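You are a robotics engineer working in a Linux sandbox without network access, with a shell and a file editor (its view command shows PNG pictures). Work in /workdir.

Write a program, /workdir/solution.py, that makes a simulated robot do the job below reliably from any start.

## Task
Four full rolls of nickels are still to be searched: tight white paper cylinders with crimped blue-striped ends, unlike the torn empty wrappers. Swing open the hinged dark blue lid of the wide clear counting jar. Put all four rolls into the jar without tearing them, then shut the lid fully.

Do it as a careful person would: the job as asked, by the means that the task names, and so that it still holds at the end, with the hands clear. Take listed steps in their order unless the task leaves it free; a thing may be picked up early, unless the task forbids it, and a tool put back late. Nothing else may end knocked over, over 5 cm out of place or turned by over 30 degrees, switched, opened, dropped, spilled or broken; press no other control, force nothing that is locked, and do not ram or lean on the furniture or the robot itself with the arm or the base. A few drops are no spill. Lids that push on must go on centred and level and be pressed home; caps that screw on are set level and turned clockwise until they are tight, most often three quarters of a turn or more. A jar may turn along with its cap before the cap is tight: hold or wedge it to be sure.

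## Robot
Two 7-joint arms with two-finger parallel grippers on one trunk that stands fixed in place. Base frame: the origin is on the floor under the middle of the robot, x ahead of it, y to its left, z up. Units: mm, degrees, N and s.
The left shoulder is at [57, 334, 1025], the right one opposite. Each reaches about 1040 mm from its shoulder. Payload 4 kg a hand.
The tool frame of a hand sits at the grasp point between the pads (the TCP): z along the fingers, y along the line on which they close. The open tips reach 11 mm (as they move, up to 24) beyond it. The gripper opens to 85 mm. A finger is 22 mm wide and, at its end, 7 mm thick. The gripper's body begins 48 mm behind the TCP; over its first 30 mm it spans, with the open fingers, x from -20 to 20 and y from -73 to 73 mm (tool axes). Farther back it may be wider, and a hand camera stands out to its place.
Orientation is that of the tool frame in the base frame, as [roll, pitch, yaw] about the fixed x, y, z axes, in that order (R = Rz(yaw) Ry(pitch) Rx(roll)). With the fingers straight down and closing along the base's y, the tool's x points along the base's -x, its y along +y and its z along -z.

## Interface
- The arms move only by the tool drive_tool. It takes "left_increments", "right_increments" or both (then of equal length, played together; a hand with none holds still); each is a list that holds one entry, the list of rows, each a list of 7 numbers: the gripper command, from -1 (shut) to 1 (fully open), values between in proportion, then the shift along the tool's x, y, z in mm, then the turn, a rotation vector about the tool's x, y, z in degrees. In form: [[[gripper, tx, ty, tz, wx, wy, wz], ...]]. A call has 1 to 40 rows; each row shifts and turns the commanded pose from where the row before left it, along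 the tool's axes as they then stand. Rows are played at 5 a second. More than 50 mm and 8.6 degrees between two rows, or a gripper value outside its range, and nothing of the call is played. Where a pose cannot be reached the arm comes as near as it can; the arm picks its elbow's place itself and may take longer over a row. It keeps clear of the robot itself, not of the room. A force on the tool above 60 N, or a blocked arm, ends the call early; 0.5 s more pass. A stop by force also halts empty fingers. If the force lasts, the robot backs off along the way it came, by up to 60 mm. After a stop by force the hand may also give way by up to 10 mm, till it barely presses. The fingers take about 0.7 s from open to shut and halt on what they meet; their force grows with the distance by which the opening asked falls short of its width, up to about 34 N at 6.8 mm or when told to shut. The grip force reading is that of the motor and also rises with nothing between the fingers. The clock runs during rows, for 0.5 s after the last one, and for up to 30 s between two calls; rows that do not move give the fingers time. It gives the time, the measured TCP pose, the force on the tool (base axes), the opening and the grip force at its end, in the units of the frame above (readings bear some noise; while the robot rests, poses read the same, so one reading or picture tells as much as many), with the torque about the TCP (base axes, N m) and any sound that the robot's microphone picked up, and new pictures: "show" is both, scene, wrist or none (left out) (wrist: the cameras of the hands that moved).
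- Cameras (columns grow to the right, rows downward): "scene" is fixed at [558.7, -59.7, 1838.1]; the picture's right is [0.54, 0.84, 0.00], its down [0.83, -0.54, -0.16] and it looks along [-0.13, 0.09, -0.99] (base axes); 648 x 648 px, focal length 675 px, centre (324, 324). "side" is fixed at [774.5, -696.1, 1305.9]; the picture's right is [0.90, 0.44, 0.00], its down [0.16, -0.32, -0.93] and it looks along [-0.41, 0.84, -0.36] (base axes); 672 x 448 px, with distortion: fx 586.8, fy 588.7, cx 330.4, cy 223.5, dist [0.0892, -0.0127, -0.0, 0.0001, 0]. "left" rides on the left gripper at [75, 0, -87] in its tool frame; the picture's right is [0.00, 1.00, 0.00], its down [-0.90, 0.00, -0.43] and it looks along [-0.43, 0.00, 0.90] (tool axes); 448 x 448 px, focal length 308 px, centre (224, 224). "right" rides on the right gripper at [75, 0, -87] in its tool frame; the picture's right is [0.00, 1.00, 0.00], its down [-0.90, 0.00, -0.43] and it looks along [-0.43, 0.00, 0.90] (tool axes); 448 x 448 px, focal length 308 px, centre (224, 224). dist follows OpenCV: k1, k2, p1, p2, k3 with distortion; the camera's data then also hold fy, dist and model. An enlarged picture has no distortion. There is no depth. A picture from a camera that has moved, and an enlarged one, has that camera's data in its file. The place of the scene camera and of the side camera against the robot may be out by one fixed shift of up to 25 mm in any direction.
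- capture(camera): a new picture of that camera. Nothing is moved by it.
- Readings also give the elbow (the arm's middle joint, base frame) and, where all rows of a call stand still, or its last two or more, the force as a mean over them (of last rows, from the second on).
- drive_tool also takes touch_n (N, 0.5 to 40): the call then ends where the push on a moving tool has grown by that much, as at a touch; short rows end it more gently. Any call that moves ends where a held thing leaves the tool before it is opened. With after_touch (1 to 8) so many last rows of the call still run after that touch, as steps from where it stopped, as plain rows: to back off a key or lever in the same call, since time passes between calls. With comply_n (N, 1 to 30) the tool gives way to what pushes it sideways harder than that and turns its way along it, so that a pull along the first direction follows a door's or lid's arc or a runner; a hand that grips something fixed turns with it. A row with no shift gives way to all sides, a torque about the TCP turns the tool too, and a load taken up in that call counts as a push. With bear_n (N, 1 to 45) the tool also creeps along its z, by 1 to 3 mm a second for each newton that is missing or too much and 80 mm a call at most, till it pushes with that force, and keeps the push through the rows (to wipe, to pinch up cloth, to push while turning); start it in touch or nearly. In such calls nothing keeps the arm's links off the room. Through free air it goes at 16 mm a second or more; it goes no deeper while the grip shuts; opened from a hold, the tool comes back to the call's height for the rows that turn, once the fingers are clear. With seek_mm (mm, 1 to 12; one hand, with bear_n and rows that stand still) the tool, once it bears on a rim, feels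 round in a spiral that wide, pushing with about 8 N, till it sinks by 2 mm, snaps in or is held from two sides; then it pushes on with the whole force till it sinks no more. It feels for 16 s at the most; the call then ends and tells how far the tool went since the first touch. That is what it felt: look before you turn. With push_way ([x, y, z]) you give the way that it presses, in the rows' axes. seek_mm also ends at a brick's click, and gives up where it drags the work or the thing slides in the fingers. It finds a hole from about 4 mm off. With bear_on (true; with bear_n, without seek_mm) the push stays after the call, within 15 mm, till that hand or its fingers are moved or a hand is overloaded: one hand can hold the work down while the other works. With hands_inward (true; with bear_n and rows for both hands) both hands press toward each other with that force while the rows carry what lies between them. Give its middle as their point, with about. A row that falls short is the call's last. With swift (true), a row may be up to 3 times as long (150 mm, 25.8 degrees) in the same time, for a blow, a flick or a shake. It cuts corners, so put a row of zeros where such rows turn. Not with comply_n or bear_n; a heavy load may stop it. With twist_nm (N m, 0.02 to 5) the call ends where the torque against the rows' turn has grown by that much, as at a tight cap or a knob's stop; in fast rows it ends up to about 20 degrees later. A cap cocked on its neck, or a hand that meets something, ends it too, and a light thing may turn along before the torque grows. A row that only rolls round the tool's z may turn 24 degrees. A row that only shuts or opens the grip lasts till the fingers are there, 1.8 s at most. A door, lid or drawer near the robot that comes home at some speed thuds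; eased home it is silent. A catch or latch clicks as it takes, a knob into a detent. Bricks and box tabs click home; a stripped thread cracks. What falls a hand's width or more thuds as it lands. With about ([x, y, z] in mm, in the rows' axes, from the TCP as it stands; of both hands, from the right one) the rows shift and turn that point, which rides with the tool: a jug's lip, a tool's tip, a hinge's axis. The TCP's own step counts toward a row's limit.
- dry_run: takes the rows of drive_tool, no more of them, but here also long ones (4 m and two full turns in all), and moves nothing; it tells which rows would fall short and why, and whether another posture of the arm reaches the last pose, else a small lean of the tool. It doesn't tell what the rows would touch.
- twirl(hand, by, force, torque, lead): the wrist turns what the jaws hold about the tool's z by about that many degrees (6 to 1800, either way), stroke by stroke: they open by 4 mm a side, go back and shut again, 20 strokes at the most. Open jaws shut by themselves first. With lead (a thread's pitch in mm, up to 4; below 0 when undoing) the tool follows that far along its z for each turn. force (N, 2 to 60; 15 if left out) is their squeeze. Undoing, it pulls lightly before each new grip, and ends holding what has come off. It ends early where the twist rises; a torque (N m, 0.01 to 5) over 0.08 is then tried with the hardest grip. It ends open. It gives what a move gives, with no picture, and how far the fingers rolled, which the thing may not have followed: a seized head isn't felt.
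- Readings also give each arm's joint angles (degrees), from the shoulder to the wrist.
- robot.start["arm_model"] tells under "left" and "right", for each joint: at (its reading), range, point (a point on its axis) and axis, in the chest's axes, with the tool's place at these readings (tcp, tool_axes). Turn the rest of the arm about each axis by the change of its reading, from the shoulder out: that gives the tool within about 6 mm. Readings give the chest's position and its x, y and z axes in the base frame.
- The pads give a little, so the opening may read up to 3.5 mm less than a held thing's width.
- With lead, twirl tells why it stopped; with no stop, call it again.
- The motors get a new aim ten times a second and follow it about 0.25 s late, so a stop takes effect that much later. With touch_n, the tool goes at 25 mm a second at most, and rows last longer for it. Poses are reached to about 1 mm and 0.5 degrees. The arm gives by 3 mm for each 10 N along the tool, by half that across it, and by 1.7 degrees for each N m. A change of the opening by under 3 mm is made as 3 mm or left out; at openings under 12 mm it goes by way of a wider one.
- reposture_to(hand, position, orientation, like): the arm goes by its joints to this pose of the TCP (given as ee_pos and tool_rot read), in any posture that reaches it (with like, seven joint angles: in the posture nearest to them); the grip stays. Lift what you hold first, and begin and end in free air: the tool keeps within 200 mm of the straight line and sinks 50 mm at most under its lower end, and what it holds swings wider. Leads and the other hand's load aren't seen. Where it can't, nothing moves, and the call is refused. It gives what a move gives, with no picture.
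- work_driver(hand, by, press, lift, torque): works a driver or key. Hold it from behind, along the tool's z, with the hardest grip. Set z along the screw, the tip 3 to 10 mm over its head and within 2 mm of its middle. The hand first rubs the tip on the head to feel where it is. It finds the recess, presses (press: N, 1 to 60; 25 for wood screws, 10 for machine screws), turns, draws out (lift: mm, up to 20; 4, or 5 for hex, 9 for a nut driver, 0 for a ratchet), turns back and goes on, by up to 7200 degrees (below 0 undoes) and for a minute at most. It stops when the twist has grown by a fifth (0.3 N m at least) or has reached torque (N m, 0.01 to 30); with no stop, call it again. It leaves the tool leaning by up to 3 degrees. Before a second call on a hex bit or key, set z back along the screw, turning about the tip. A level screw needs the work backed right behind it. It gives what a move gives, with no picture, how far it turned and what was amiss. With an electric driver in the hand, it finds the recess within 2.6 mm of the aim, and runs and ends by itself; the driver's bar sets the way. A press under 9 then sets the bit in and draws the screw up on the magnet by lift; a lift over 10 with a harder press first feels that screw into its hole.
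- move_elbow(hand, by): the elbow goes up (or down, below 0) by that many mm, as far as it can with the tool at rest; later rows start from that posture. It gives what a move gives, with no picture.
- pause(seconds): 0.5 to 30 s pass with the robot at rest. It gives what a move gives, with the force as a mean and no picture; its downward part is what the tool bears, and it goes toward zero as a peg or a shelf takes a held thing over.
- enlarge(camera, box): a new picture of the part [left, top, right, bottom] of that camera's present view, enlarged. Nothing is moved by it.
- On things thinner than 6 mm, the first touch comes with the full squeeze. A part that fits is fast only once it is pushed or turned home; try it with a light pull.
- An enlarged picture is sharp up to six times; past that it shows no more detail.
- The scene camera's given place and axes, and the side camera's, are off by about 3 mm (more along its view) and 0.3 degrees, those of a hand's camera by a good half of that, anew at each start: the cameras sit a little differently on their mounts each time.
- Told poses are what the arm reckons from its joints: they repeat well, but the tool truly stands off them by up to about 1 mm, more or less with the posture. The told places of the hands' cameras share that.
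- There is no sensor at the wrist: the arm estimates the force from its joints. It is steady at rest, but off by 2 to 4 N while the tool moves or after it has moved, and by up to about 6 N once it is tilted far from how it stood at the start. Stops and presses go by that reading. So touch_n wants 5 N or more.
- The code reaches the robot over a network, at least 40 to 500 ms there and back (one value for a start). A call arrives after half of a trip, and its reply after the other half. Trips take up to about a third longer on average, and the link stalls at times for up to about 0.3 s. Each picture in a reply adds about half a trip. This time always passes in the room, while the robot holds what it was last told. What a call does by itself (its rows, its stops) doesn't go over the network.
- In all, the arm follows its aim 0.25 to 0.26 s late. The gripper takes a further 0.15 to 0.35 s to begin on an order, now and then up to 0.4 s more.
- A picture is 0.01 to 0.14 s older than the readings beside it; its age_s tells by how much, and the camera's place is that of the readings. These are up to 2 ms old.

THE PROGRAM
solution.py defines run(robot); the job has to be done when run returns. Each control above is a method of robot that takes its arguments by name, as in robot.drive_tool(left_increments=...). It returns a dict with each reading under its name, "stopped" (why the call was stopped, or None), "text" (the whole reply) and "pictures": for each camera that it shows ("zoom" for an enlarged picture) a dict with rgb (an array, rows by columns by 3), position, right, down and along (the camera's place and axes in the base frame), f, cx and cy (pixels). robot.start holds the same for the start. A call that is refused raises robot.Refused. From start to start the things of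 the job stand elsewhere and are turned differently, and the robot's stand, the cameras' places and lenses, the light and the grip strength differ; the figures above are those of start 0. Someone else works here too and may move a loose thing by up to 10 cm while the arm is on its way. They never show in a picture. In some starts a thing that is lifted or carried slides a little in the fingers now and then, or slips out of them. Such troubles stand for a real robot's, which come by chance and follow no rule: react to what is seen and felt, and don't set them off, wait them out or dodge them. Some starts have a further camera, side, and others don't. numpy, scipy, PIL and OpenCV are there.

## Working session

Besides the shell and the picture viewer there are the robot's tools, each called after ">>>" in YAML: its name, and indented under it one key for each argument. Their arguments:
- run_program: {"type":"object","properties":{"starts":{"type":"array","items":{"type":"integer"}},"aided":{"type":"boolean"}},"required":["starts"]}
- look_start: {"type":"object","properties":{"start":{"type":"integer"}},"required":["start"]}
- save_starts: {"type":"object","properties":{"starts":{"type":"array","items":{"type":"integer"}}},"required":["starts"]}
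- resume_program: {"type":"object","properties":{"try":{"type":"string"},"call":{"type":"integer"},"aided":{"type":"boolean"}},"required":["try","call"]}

Start 0 reads:
clock: 0.0
left_ee_pos: [402.0, 222.6, 1125.9]
left_tool_rot: [179.9, 0.0, 179.9]
left_ft_force: [0.0, 0.0, 0.0]
left_moment: [0.0, 0.0, 0.0]
left_grip_width: 85.2
left_grip_force: 0.1
left_joint angles: [-39.7, 25.3, -87.6, 83.8, 25.4, 94.6, 134.6]
left_elbow: [187.0, 450.2, 1408.0]
right_ee_pos: [332.1, -176.7, 1215.0]
right_tool_rot: [-180.0, 0.0, -180.0]
right_ft_force: [0.0, 0.0, 0.0]
right_moment: [0.0, 0.0, 0.0]
right_grip_width: 85.2
right_grip_force: 0.1
right_joint angles: [29.9, 1.1, 0.8, 74.3, 0.0, 104.6, 150.9]
right_elbow: [69.8, -330.8, 1445.0]
chest position: [0.0, 0.0, 1024.9]
chest axes: [[1.0, -0.0002, 0.0], [0.0002, 1.0, 0.0], [0.0, 0.0, 1.0]]
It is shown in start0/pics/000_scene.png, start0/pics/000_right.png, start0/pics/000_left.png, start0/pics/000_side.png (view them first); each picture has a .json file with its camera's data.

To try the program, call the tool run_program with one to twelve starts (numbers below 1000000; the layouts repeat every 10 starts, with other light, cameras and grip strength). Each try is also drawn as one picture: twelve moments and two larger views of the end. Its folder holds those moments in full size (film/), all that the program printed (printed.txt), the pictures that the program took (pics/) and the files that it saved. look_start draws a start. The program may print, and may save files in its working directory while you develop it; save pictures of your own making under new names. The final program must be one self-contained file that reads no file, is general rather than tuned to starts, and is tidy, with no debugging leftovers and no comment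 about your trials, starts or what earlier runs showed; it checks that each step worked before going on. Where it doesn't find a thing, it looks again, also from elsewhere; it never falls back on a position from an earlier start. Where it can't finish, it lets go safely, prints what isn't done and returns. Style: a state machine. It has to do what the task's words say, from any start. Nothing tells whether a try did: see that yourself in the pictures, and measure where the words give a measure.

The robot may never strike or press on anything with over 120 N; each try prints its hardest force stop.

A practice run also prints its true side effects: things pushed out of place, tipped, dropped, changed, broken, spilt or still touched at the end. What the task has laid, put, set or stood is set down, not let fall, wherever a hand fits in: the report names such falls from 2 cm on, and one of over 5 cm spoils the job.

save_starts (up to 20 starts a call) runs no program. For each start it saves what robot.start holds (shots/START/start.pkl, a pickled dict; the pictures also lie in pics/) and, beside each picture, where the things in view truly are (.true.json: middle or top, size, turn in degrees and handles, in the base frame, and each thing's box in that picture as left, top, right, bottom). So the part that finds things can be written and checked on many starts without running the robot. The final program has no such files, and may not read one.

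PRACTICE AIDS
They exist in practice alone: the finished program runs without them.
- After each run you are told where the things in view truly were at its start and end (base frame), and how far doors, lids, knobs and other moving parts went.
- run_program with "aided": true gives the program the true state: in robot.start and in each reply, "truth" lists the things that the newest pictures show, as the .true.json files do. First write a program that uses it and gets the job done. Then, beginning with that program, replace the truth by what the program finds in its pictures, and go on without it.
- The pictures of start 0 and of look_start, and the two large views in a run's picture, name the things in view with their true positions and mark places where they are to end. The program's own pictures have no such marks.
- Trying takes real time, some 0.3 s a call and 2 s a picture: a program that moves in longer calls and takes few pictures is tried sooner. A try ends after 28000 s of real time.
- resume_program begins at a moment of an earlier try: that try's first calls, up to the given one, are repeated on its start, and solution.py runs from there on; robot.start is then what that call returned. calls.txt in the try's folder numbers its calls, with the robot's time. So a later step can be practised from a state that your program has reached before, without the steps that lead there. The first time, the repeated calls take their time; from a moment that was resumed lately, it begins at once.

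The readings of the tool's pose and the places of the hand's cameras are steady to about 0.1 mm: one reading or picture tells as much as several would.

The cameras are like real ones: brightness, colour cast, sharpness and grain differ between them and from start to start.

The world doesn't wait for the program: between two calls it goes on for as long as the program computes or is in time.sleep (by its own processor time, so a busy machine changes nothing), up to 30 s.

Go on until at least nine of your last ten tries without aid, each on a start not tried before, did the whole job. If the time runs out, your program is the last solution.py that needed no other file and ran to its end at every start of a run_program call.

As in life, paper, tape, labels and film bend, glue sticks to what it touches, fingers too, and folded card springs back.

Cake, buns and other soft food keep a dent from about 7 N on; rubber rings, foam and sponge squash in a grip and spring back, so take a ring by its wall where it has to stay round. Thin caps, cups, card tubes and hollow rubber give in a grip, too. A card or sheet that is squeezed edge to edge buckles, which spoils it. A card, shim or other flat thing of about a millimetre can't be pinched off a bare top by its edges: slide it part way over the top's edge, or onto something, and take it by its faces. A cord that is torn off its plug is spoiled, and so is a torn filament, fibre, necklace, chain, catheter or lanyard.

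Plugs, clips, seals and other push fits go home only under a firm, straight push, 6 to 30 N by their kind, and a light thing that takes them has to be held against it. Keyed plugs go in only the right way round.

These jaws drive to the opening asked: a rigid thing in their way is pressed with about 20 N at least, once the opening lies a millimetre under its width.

```bash
cd /workdir; ls -laR . | head -50; cat start0/pics/*.json; nproc; free -g; python3 -V
```

```text
.:
total 16
drwxr-xr-x  4 agent agent 4096 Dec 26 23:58 .
drwxr-xr-x 22 root  root  4096 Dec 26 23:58 ..
drwxr-xr-x  2 agent agent 4096 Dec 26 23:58 pics
drwxr-xr-x  3 agent agent 4096 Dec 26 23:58 start0

./pics:
total 8
drwxr-xr-x 2 agent agent 4096 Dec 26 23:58 .
drwxr-xr-x 4 agent agent 4096 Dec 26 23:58 ..

./start0:
total 12
drwxr-xr-x 3 agent agent 4096 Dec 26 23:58 .
drwxr-xr-x 4 agent agent 4096 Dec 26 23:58 ..
drwxr-xr-x 2 agent agent 4096 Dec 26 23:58 pics

./start0/pics:
total 1568
drwxr-xr-x 2 agent agent   4096 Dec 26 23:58 .
drwxr-xr-x 3 agent agent   4096 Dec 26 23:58 ..
-rw-r--r-- 1 agent agent    193 Jan  1  1970 000_left.json
-rw-r--r-- 1 agent agent 257996 Jan  1  1970 000_left.png
-rw-r--r-- 1 agent agent    193 Jan  1  1970 000_right.json
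-rw-r--r-- 1 agent agent 307219 Jan  1  1970 000_right.png
-rw-r--r-- 1 agent agent    193 Jan  1  1970 000_scene.json
-rw-r--r-- 1 agent agent 645127 Jan  1  1970 000_scene.png
-rw-r--r-- 1 agent agent    271 Jan  1  1970 000_side.json
-rw-r--r-- 1 agent agent 364180 Jan  1  1970 000_side.png
{"position": [326.3, 222.6, 1212.8], "right": [0.0008, 1.0, 0.0009], "down": [0.9029, -0.0011, 0.4298], "along": [0.4298, 0.0005, -0.9029], "f": 307.8, "cx": 224.0, "cy": 224.0, "age_s": 0.032}{"position": [256.9, -176.0, 1302.6], "right": [-0.0001, 1.0, -0.0003], "down": [0.9034, 0.0003, 0.429], "along": [0.429, -0.0003, -0.9034], "f": 307.8, "cx": 224.0, "cy": 224.0, "age_s": 0.05}{"position": [558.7, -59.7, 1838.1], "right": [0.5439, 0.8391, 0.0], "down": [0.8285, -0.537, -0.159], "along": [-0.1334, 0.0865, -0.9873], "f": 674.9, "cx": 324.0, "cy": 324.0, "age_s": 0.047}{"position": [774.5, -696.1, 1305.9], "right": [0.8965, 0.443, 0.0], "down": [0.1598, -0.3234, -0.9327], "along": [-0.4131, 0.8362, -0.3607], "f": 586.8, "cx": 330.4, "cy": 223.5, "fy": 588.7, "dist": [0.0892, -0.0127, -0.0, 0.0001, 0], "model": "radial", "age_s": 0.044}2
               total        used        free      shared  buff/cache   available
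Mem:               3           0           3           0           0           3
Swap:              0           0           0
Python 3.13.15
```

View /workdir/start0/pics/000_scene.png

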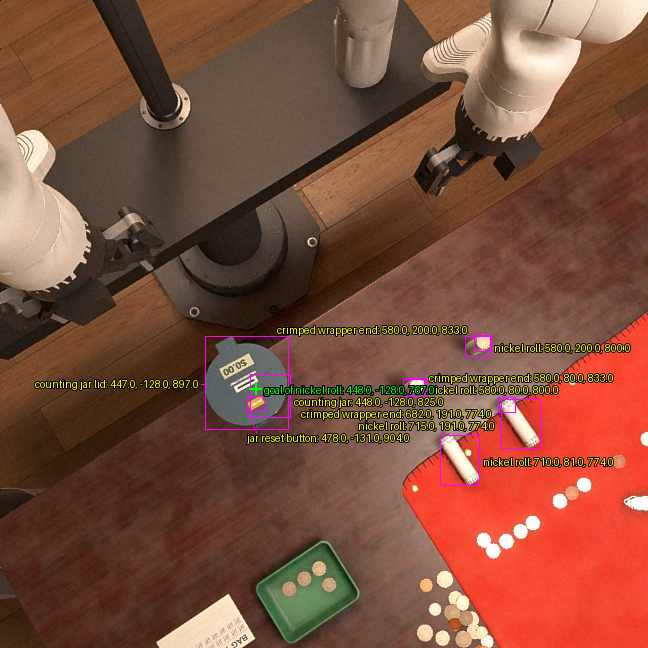

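View /workdir/start0/pics/000_side.png

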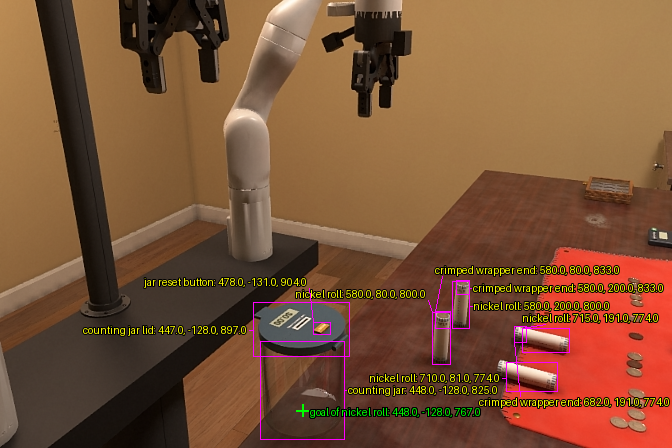

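View /workdir/start0/pics/000_left.png

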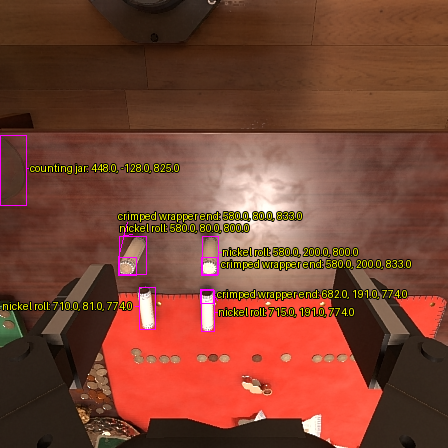

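View /workdir/start0/pics/000_right.png

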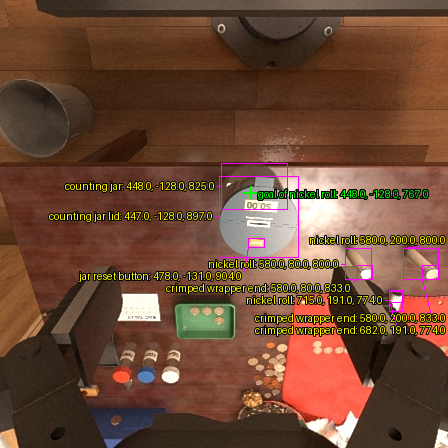

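>>> save_starts:
  starts: [0,1,2,3,4,5,6,7,8,9,10,11,12,13,14,15,16,17,18,19]

```text
shots/0: start.pkl, pics/000_scene.true.json, pics/000_right.true.json, pics/000_left.true.json, pics/000_side.true.json
shots/1: start.pkl, pics/000_scene.true.json, pics/000_right.true.json, pics/000_left.true.json, pics/000_side.true.json
shots/2: start.pkl, pics/000_scene.true.json, pics/000_right.true.json, pics/000_left.true.json, pics/000_side.true.json
shots/3: start.pkl, pics/000_scene.true.json, pics/000_right.true.json, pics/000_left.true.json, pics/000_side.true.json
shots/4: start.pkl, pics/000_scene.true.json, pics/000_right.true.json, pics/000_left.true.json, pics/000_side.true.json
shots/5: start.pkl, pics/000_scene.true.json, pics/000_right.true.json, pics/000_left.true.json, pics/000_side.true.json
shots/6: start.pkl, pics/000_scene.true.json, pics/000_right.true.json, pics/000_left.true.json, pics/000_side.true.json
shots/7: start.pkl, pics/000_scene.true.json, pics/000_right.true.json, pics/000_left.true.json, pics/000_side.true.json
shots/8: start.pkl, pics/000_scene.true.json, pics/000_right.true.json, pics/000_left.true.json, pics/000_side.true.json
shots/9: start.pkl, pics/000_scene.true.json, pics/000_right.true.json, pics/000_left.true.json, pics/000_side.true.json
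shots/10: start.pkl, pics/000_scene.true.json, pics/000_right.true.json, pics/000_left.true.json, pics/000_side.true.json
shots/11: start.pkl, pics/000_scene.true.json, pics/000_right.true.json, pics/000_left.true.json, pics/000_side.true.json
shots/12: start.pkl, pics/000_scene.true.json, pics/000_right.true.json, pics/000_left.true.json, pics/000_side.true.json
shots/13: start.pkl, pics/000_scene.true.json, pics/000_right.true.json, pics/000_left.true.json, pics/000_side.true.json
shots/14: start.pkl, pics/000_scene.true.json, pics/000_right.true.json, pics/000_left.true.json, pics/000_side.true.json
shots/15: start.pkl, pics/000_scene.true.json, pics/000_right.true.json, pics/000_left.true.json, pics/000_side.true.json
shots/16: start.pkl, pics/000_scene.true.json, pics/000_right.true.json, pics/000_left.true.json, pics/000_side.true.json
shots/17: start.pkl, pics/000_scene.true.json, pics/000_right.true.json, pics/000_left.true.json, pics/000_side.true.json
shots/18: start.pkl, pics/000_scene.true.json, pics/000_right.true.json, pics/000_left.true.json, pics/000_side.true.json
shots/19: start.pkl, pics/000_scene.true.json, pics/000_right.true.json, pics/000_left.true.json, pics/000_side.true.json
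```

```bash
cd /workdir; ls shots/0 shots/0/pics; cat shots/0/pics/*.true.json; python3 -c "
import pickle
s=pickle.load(open('shots/0/start.pkl','rb'))
for k,v in s.items():
    if k=='pictures':
        for c,p in v.items(): print(c,{a:(b.shape if hasattr(b,'shape') else b) for a,b in p.items()})
    else: print(k,repr(v))
"; pip list 2>/dev/null
```

```text
shots/0:
pics
start.pkl

shots/0/pics:
000_left.json
000_left.png
000_left.true.json
000_right.json
000_right.png
000_right.true.json
000_scene.json
000_scene.png
000_scene.true.json
000_side.json
000_side.png
000_side.true.json
{"time_s": 0.0, "things": [{"name": "counting jar lid", "centre": [447.0, -128.0, 897.0], "handles": [[381.0, -123.0, 899.0]], "moves": "turns", "axis": [0.08, 1.0, 0.0], "pivot": [506.0, -133.0, 893.0], "now": -0.0, "shut_open": [0.0, 110.0]}, {"name": "nickel roll", "centre": [710.0, 81.0, 774.0], "size": [23.0, 23.0, 79.0], "yaw": -90.0, "tilt": 90, "foot_top_z": [762.0, 786.0], "box": [139, 287, 155, 329]}, {"name": "counting jar", "centre": [448.0, -128.0, 825.0], "size": [110.0, 107.0, 130.0], "yaw": -95.0, "tilt": 0, "foot_top_z": [760.0, 890.0], "box": [0, 135, 26, 205]}, {"name": "nickel roll", "centre": [715.0, 191.0, 774.0], "size": [23.0, 23.0, 79.0], "yaw": -90.0, "tilt": 90, "foot_top_z": [762.0, 785.0], "box": [201, 290, 214, 331]}, {"name": "nickel roll", "centre": [580.0, 80.0, 800.0], "size": [23.0, 23.0, 79.0], "yaw": -90.0, "tilt": 0, "foot_top_z": [760.0, 839.0], "box": [119, 236, 146, 274]}, {"name": "nickel roll", "centre": [580.0, 200.0, 800.0], "size": [23.0, 23.0, 79.0], "yaw": -90.0, "tilt": 0, "foot_top_z": [760.0, 839.0], "box": [202, 236, 218, 274]}, {"name": "crimped wrapper end", "centre": [580.0, 200.0, 833.0], "size": [23.0, 23.0, 14.0], "yaw": -90.0, "tilt":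 0, "foot_top_z": [826.0, 840.0], "box": [201, 257, 217, 275]}, {"name": "jar reset button", "centre": [478.0, -131.0, 904.0], "moves": "slides", "axis": [0.0, 0.0, -1.0], "now": -0.0, "shut_open": [0.0, 2.0]}, {"name": "crimped wrapper end", "centre": [580.0, 80.0, 833.0], "size": [23.0, 23.0, 14.0], "yaw": -90.0, "tilt": 0, "foot_top_z": [826.0, 840.0], "box": [118, 257, 136, 275]}, {"name": "crimped wrapper end", "centre": [682.0, 191.0, 774.0], "size": [23.0, 23.0, 14.0], "yaw": -90.0, "tilt": 90, "foot_top_z": [762.0, 785.0], "box": [200, 289, 213, 303]}]}{"time_s": 0.0, "things": [{"name": "counting jar lid", "centre": [447.0, -128.0, 897.0], "handles": [[381.0, -123.0, 899.0]], "moves": "turns", "axis": [0.08, 1.0, 0.0], "pivot": [506.0, -133.0, 893.0], "now": -0.0, "shut_open": [0.0, 110.0], "box": [219, 176, 298, 257]}, {"name": "nickel roll", "centre": [710.0, 81.0, 774.0], "size": [23.0, 23.0, 79.0], "yaw": -90.0, "tilt": 90, "foot_top_z": [762.0, 786.0]}, {"name": "counting jar", "centre": [448.0, -128.0, 825.0], "size": [110.0, 107.0, 130.0], "yaw": -95.0, "tilt": 0, "foot_top_z": [760.0, 890.0], "box": [221, 163, 287, 209]}, {"name": "nickel roll", "centre": [715.0, 191.0, 774.0], "size": [23.0, 23.0, 79.0], "yaw": -90.0, "tilt": 90, "foot_top_z": [762.0, 785.0], "box": [389, 291, 402, 311]}, {"name": "nickel roll", "centre": [580.0, 80.0, 800.0], "size": [23.0, 23.0, 79.0], "yaw": -90.0, "tilt": 0, "foot_top_z": [760.0, 839.0], "box": [345, 248, 371, 279]}, {"name": "nickel roll", "centre": [580.0, 200.0, 800.0], "size": [23.0, 23.0, 79.0], "yaw": -90.0, "tilt": 0, "foot_top_z": [760.0, 839.0], "box": [403, 248, 438, 279]}, {"name": "crimped wrapper end", "centre": [580.0, 200.0, 833.0], "size": [23.0, 23.0, 14.0], "yaw": -90.0, "tilt": 0, "foot_top_z": [826.0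, 840.0], "box": [422, 265, 439, 279]}, {"name": "jar reset button", "centre": [478.0, -131.0, 904.0], "moves": "slides", "axis": [0.0, 0.0, -1.0], "now": -0.0, "shut_open": [0.0, 2.0], "box": [248, 238, 264, 247]}, {"name": "crimped wrapper end", "centre": [580.0, 80.0, 833.0], "size": [23.0, 23.0, 14.0], "yaw": -90.0, "tilt": 0, "foot_top_z": [826.0, 840.0], "box": [357, 265, 372, 279]}, {"name": "crimped wrapper end", "centre": [682.0, 191.0, 774.0], "size": [23.0, 23.0, 14.0], "yaw": -90.0, "tilt": 90, "foot_top_z": [762.0, 785.0], "box": [389, 290, 403, 302]}]}{"time_s": 0.0, "things": [{"name": "counting jar lid", "centre": [447.0, -128.0, 897.0], "handles": [[381.0, -123.0, 899.0]], "moves": "turns", "axis": [0.08, 1.0, 0.0], "pivot": [506.0, -133.0, 893.0], "now": -0.0, "shut_open": [0.0, 110.0], "box": [205, 336, 288, 429]}, {"name": "nickel roll", "centre": [710.0, 81.0, 774.0], "size": [23.0, 23.0, 79.0], "yaw": -90.0, "tilt": 90, "foot_top_z": [762.0, 786.0], "box": [440, 435, 479, 485]}, {"name": "counting jar", "centre": [448.0, -128.0, 825.0], "size": [110.0, 107.0, 130.0], "yaw": -95.0, "tilt": 0, "foot_top_z": [760.0, 890.0], "box": [250, 374, 290, 417]}, {"name": "nickel roll", "centre": [715.0, 191.0, 774.0], "size": [23.0, 23.0, 79.0], "yaw": -90.0, "tilt": 90, "foot_top_z": [762.0, 785.0], "box": [501, 399, 540, 448]}, {"name": "nickel roll", "centre": [580.0, 80.0, 800.0], "size": [23.0, 23.0, 79.0], "yaw": -90.0, "tilt": 0, "foot_top_z": [760.0, 839.0], "box": [403, 379, 424, 396]}, {"name": "nickel roll", "centre": [580.0, 200.0, 800.0], "size": [23.0, 23.0, 79.0], "yaw": -90.0, "tilt": 0, "foot_top_z": [760.0, 839.0], "box": [465, 336, 490, 356]}, {"name": "crimped wrapper end", "centre": [580.0, 200.0, 833.0], "size": [23.0, 23.0, 14.0], "yaw":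 -90.0, "tilt": 0, "foot_top_z": [826.0, 840.0], "box": [474, 335, 491, 351]}, {"name": "jar reset button", "centre": [478.0, -131.0, 904.0], "moves": "slides", "axis": [0.0, 0.0, -1.0], "now": -0.0, "shut_open": [0.0, 2.0], "box": [247, 396, 265, 411]}, {"name": "crimped wrapper end", "centre": [580.0, 80.0, 833.0], "size": [23.0, 23.0, 14.0], "yaw": -90.0, "tilt": 0, "foot_top_z": [826.0, 840.0], "box": [408, 378, 425, 394]}, {"name": "crimped wrapper end", "centre": [682.0, 191.0, 774.0], "size": [23.0, 23.0, 14.0], "yaw": -90.0, "tilt": 90, "foot_top_z": [762.0, 785.0], "box": [498, 397, 515, 412]}]}{"time_s": 0.0, "things": [{"name": "counting jar lid", "centre": [447.0, -128.0, 897.0], "handles": [[381.0, -123.0, 899.0]], "moves": "turns", "axis": [0.08, 1.0, 0.0], "pivot": [506.0, -133.0, 893.0], "now": -0.0, "shut_open": [0.0, 110.0], "box": [253, 302, 349, 356]}, {"name": "nickel roll", "centre": [710.0, 81.0, 774.0], "size": [23.0, 23.0, 79.0], "yaw": -90.0, "tilt": 90, "foot_top_z": [762.0, 786.0], "box": [506, 362, 557, 391]}, {"name": "counting jar", "centre": [448.0, -128.0, 825.0], "size": [110.0, 107.0, 130.0], "yaw": -95.0, "tilt": 0, "foot_top_z": [760.0, 890.0], "box": [260, 341, 344, 439]}, {"name": "nickel roll", "centre": [715.0, 191.0, 774.0], "size": [23.0, 23.0, 79.0], "yaw": -90.0, "tilt": 90, "foot_top_z": [762.0, 785.0], "box": [522, 328, 569, 352]}, {"name": "nickel roll", "centre": [580.0, 80.0, 800.0], "size": [23.0, 23.0, 79.0], "yaw": -90.0, "tilt": 0, "foot_top_z": [760.0, 839.0], "box": [432, 312, 450, 364]}, {"name": "nickel roll", "centre": [580.0, 200.0, 800.0], "size": [23.0, 23.0, 79.0], "yaw": -90.0, "tilt": 0, "foot_top_z": [760.0, 839.0], "box": [452, 281, 469, 328]}, {"name": "crimped wrapper end", "centre": [580.0, 200.0, 833.0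], "size": [23.0, 23.0, 14.0], "yaw": -90.0, "tilt": 0, "foot_top_z": [826.0, 840.0], "box": [456, 280, 469, 294]}, {"name": "jar reset button", "centre": [478.0, -131.0, 904.0], "moves": "slides", "axis": [0.0, 0.0, -1.0], "now": -0.0, "shut_open": [0.0, 2.0], "box": [313, 322, 330, 334]}, {"name": "crimped wrapper end", "centre": [580.0, 80.0, 833.0], "size": [23.0, 23.0, 14.0], "yaw": -90.0, "tilt": 0, "foot_top_z": [826.0, 840.0], "box": [435, 311, 450, 328]}, {"name": "crimped wrapper end", "centre": [682.0, 191.0, 774.0], "size": [23.0, 23.0, 14.0], "yaw": -90.0, "tilt": 90, "foot_top_z": [762.0, 785.0], "box": [514, 326, 526, 342]}]}stopped None
text 'clock: 0.0\nleft_ee_pos: [402.0, 222.6, 1125.9]\nleft_tool_rot: [179.9, 0.0, 179.9]\nleft_ft_force: [0.0, 0.0, 0.0]\nleft_moment: [0.0, 0.0, 0.0]\nleft_grip_width: 85.2\nleft_grip_force: 0.1\nleft_joint angles: [-39.7, 25.3, -87.6, 83.8, 25.4, 94.6, 134.6]\nleft_elbow: [187.0, 450.2, 1408.0]\nright_ee_pos: [332.1, -176.7, 1215.0]\nright_tool_rot: [-180.0, 0.0, -180.0]\nright_ft_force: [0.0, 0.0, 0.0]\nright_moment: [0.0, 0.0, 0.0]\nright_grip_width: 85.2\nright_grip_force: 0.1\nright_joint angles: [29.9, 1.1, 0.8, 74.3, 0.0, 104.6, 150.9]\nright_elbow: [69.8, -330.8, 1445.0]\nchest position: [0.0, 0.0, 1024.9]\nchest axes: [[1.0, -0.0002, 0.0], [0.0002, 1.0, 0.0], [0.0, 0.0, 1.0]]'
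clock 0.0
left_ee_pos [402.0, 222.6, 1125.9]
left_tool_rot [179.9, 0.0, 179.9]
left_ft_force [0.0, 0.0, 0.0]
left_moment [0.0, 0.0, 0.0]
left_grip_width 85.2
left_grip_force 0.1
left_joint angles [-39.7, 25.3, -87.6, 83.8, 25.4, 94.6, 134.6]
left_elbow [187.0, 450.2, 1408.0]
right_ee_pos [332.1, -176.7, 1215.0]
right_tool_rot [-180.0, 0.0, -180.0]
right_ft_force [0.0, 0.0, 0.0]
right_moment [0.0, 0.0, 0.0]
right_grip_width 85.2
right_grip_force 0.1
right_joint angles [29.9, 1.1, 0.8, 74.3, 0.0, 104.6, 150.9]
right_elbow [69.8, -330.8, 1445.0]
chest position [0.0, 0.0, 1024.9]
chest axes [[1.0, -0.0002, 0.0], [0.0002, 1.0, 0.0], [0.0, 0.0, 1.0]]
scene {'position': (3,), 'right': (3,), 'down': (3,), 'along': (3,), 'f': 674.9, 'cx': 324.0, 'cy': 324.0, 'age_s': 0.047, 'rgb': (648, 648, 3)}
right {'position': (3,), 'right': (3,), 'down': (3,), 'along': (3,), 'f': 307.8, 'cx': 224.0, 'cy': 224.0, 'age_s': 0.05, 'rgb': (448, 448, 3)}
left {'position': (3,), 'right': (3,), 'down': (3,), 'along': (3,), 'f': 307.8, 'cx': 224.0, 'cy': 224.0, 'age_s': 0.032, 'rgb': (448, 448, 3)}
side {'position': (3,), 'right': (3,), 'down': (3,), 'along': (3,), 'f': 586.8, 'cx': 330.4, 'cy': 223.5, 'fy': 588.7, 'dist': (5,), 'model': 'radial', 'age_s': 0.044, 'rgb': (448, 672, 3)}
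arm_model {'left': {'at': [-39.68, 25.34, -87.58, 83.84, 25.44, 94.59, 134.57], 'range': [[-175.0, 175.0], [-126.0, 126.0], [-175.0, 175.0], [2.0, 145.0], [-175.0, 175.0], [-117.0, 117.0], [-175.0, 175.0]], 'point': [[60.0, 330.0, -128.4], [56.6, 334.1, 0.0], [121.8, 396.5, 190.1], [186.8, 450.1, 383.0], [328.2, 298.1, 402.2], [402.1, 222.6, 410.6], [401.9, 222.7, 243.1]], 'axis': [[0.0, 0.0, -1.0], [-0.6385, 0.7696, 0.0], [0.3294, 0.2732, 0.9038], [0.668, 0.609, -0.4276], [0.6987, -0.711, 0.079], [0.7132, 0.701, 0.0007], [-0.0002, 0.0012, -1.0]], 'slides': [False, False, False, False, False, False, False], 'tcp': [401.9, 222.9, 101.1], 'tool_axes': [[-1.0, 0.0011, 0.0002], [0.0011, 1.0, 0.0012], [-0.0002, 0.0012, -1.0]]}, 'right': {'at': [29.87, 1.1, 0.77, 74.33, -0.05, 104.61, 150.88], 'range': [[-175.0, 175.0], [-126.0, 126.0], [-175.0, 175.0], [2.0, 145.0], [-175.0, 175.0], [-117.0, 117.0], [-175.0, 175.0]], 'point': [[60.0, -330.0, -128.4], [62.7, -334.7, 0.0], [69.4, -338.2, 210.3], [69.7, -330.6, 420.7], [242.9, -226.9, 473.1], [332.4, -176.9, 499.8], [332.2, -176.7, 332.3]], 'axis': [[0.0, 0.0, 1.0], [-0.498, 0.8672, 0.0], [-0.0166, -0.0095, -0.9998], [-0.4863, 0.8738, -0.0003], [-0.8456, -0.4708, -0.2515], [-0.4865, 0.8737, 0.0006], [0.0008, -0.0002, 1.0]], 'slides': [False, False, False, False, False, False, False], 'tcp': [332.1, -176.7, 190.3], 'tool_axes': [[-1.0, 0.0002, 0.0008], [0.0002, 1.0, 0.0002], [-0.0008, 0.0002, -1.0]]}}
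```

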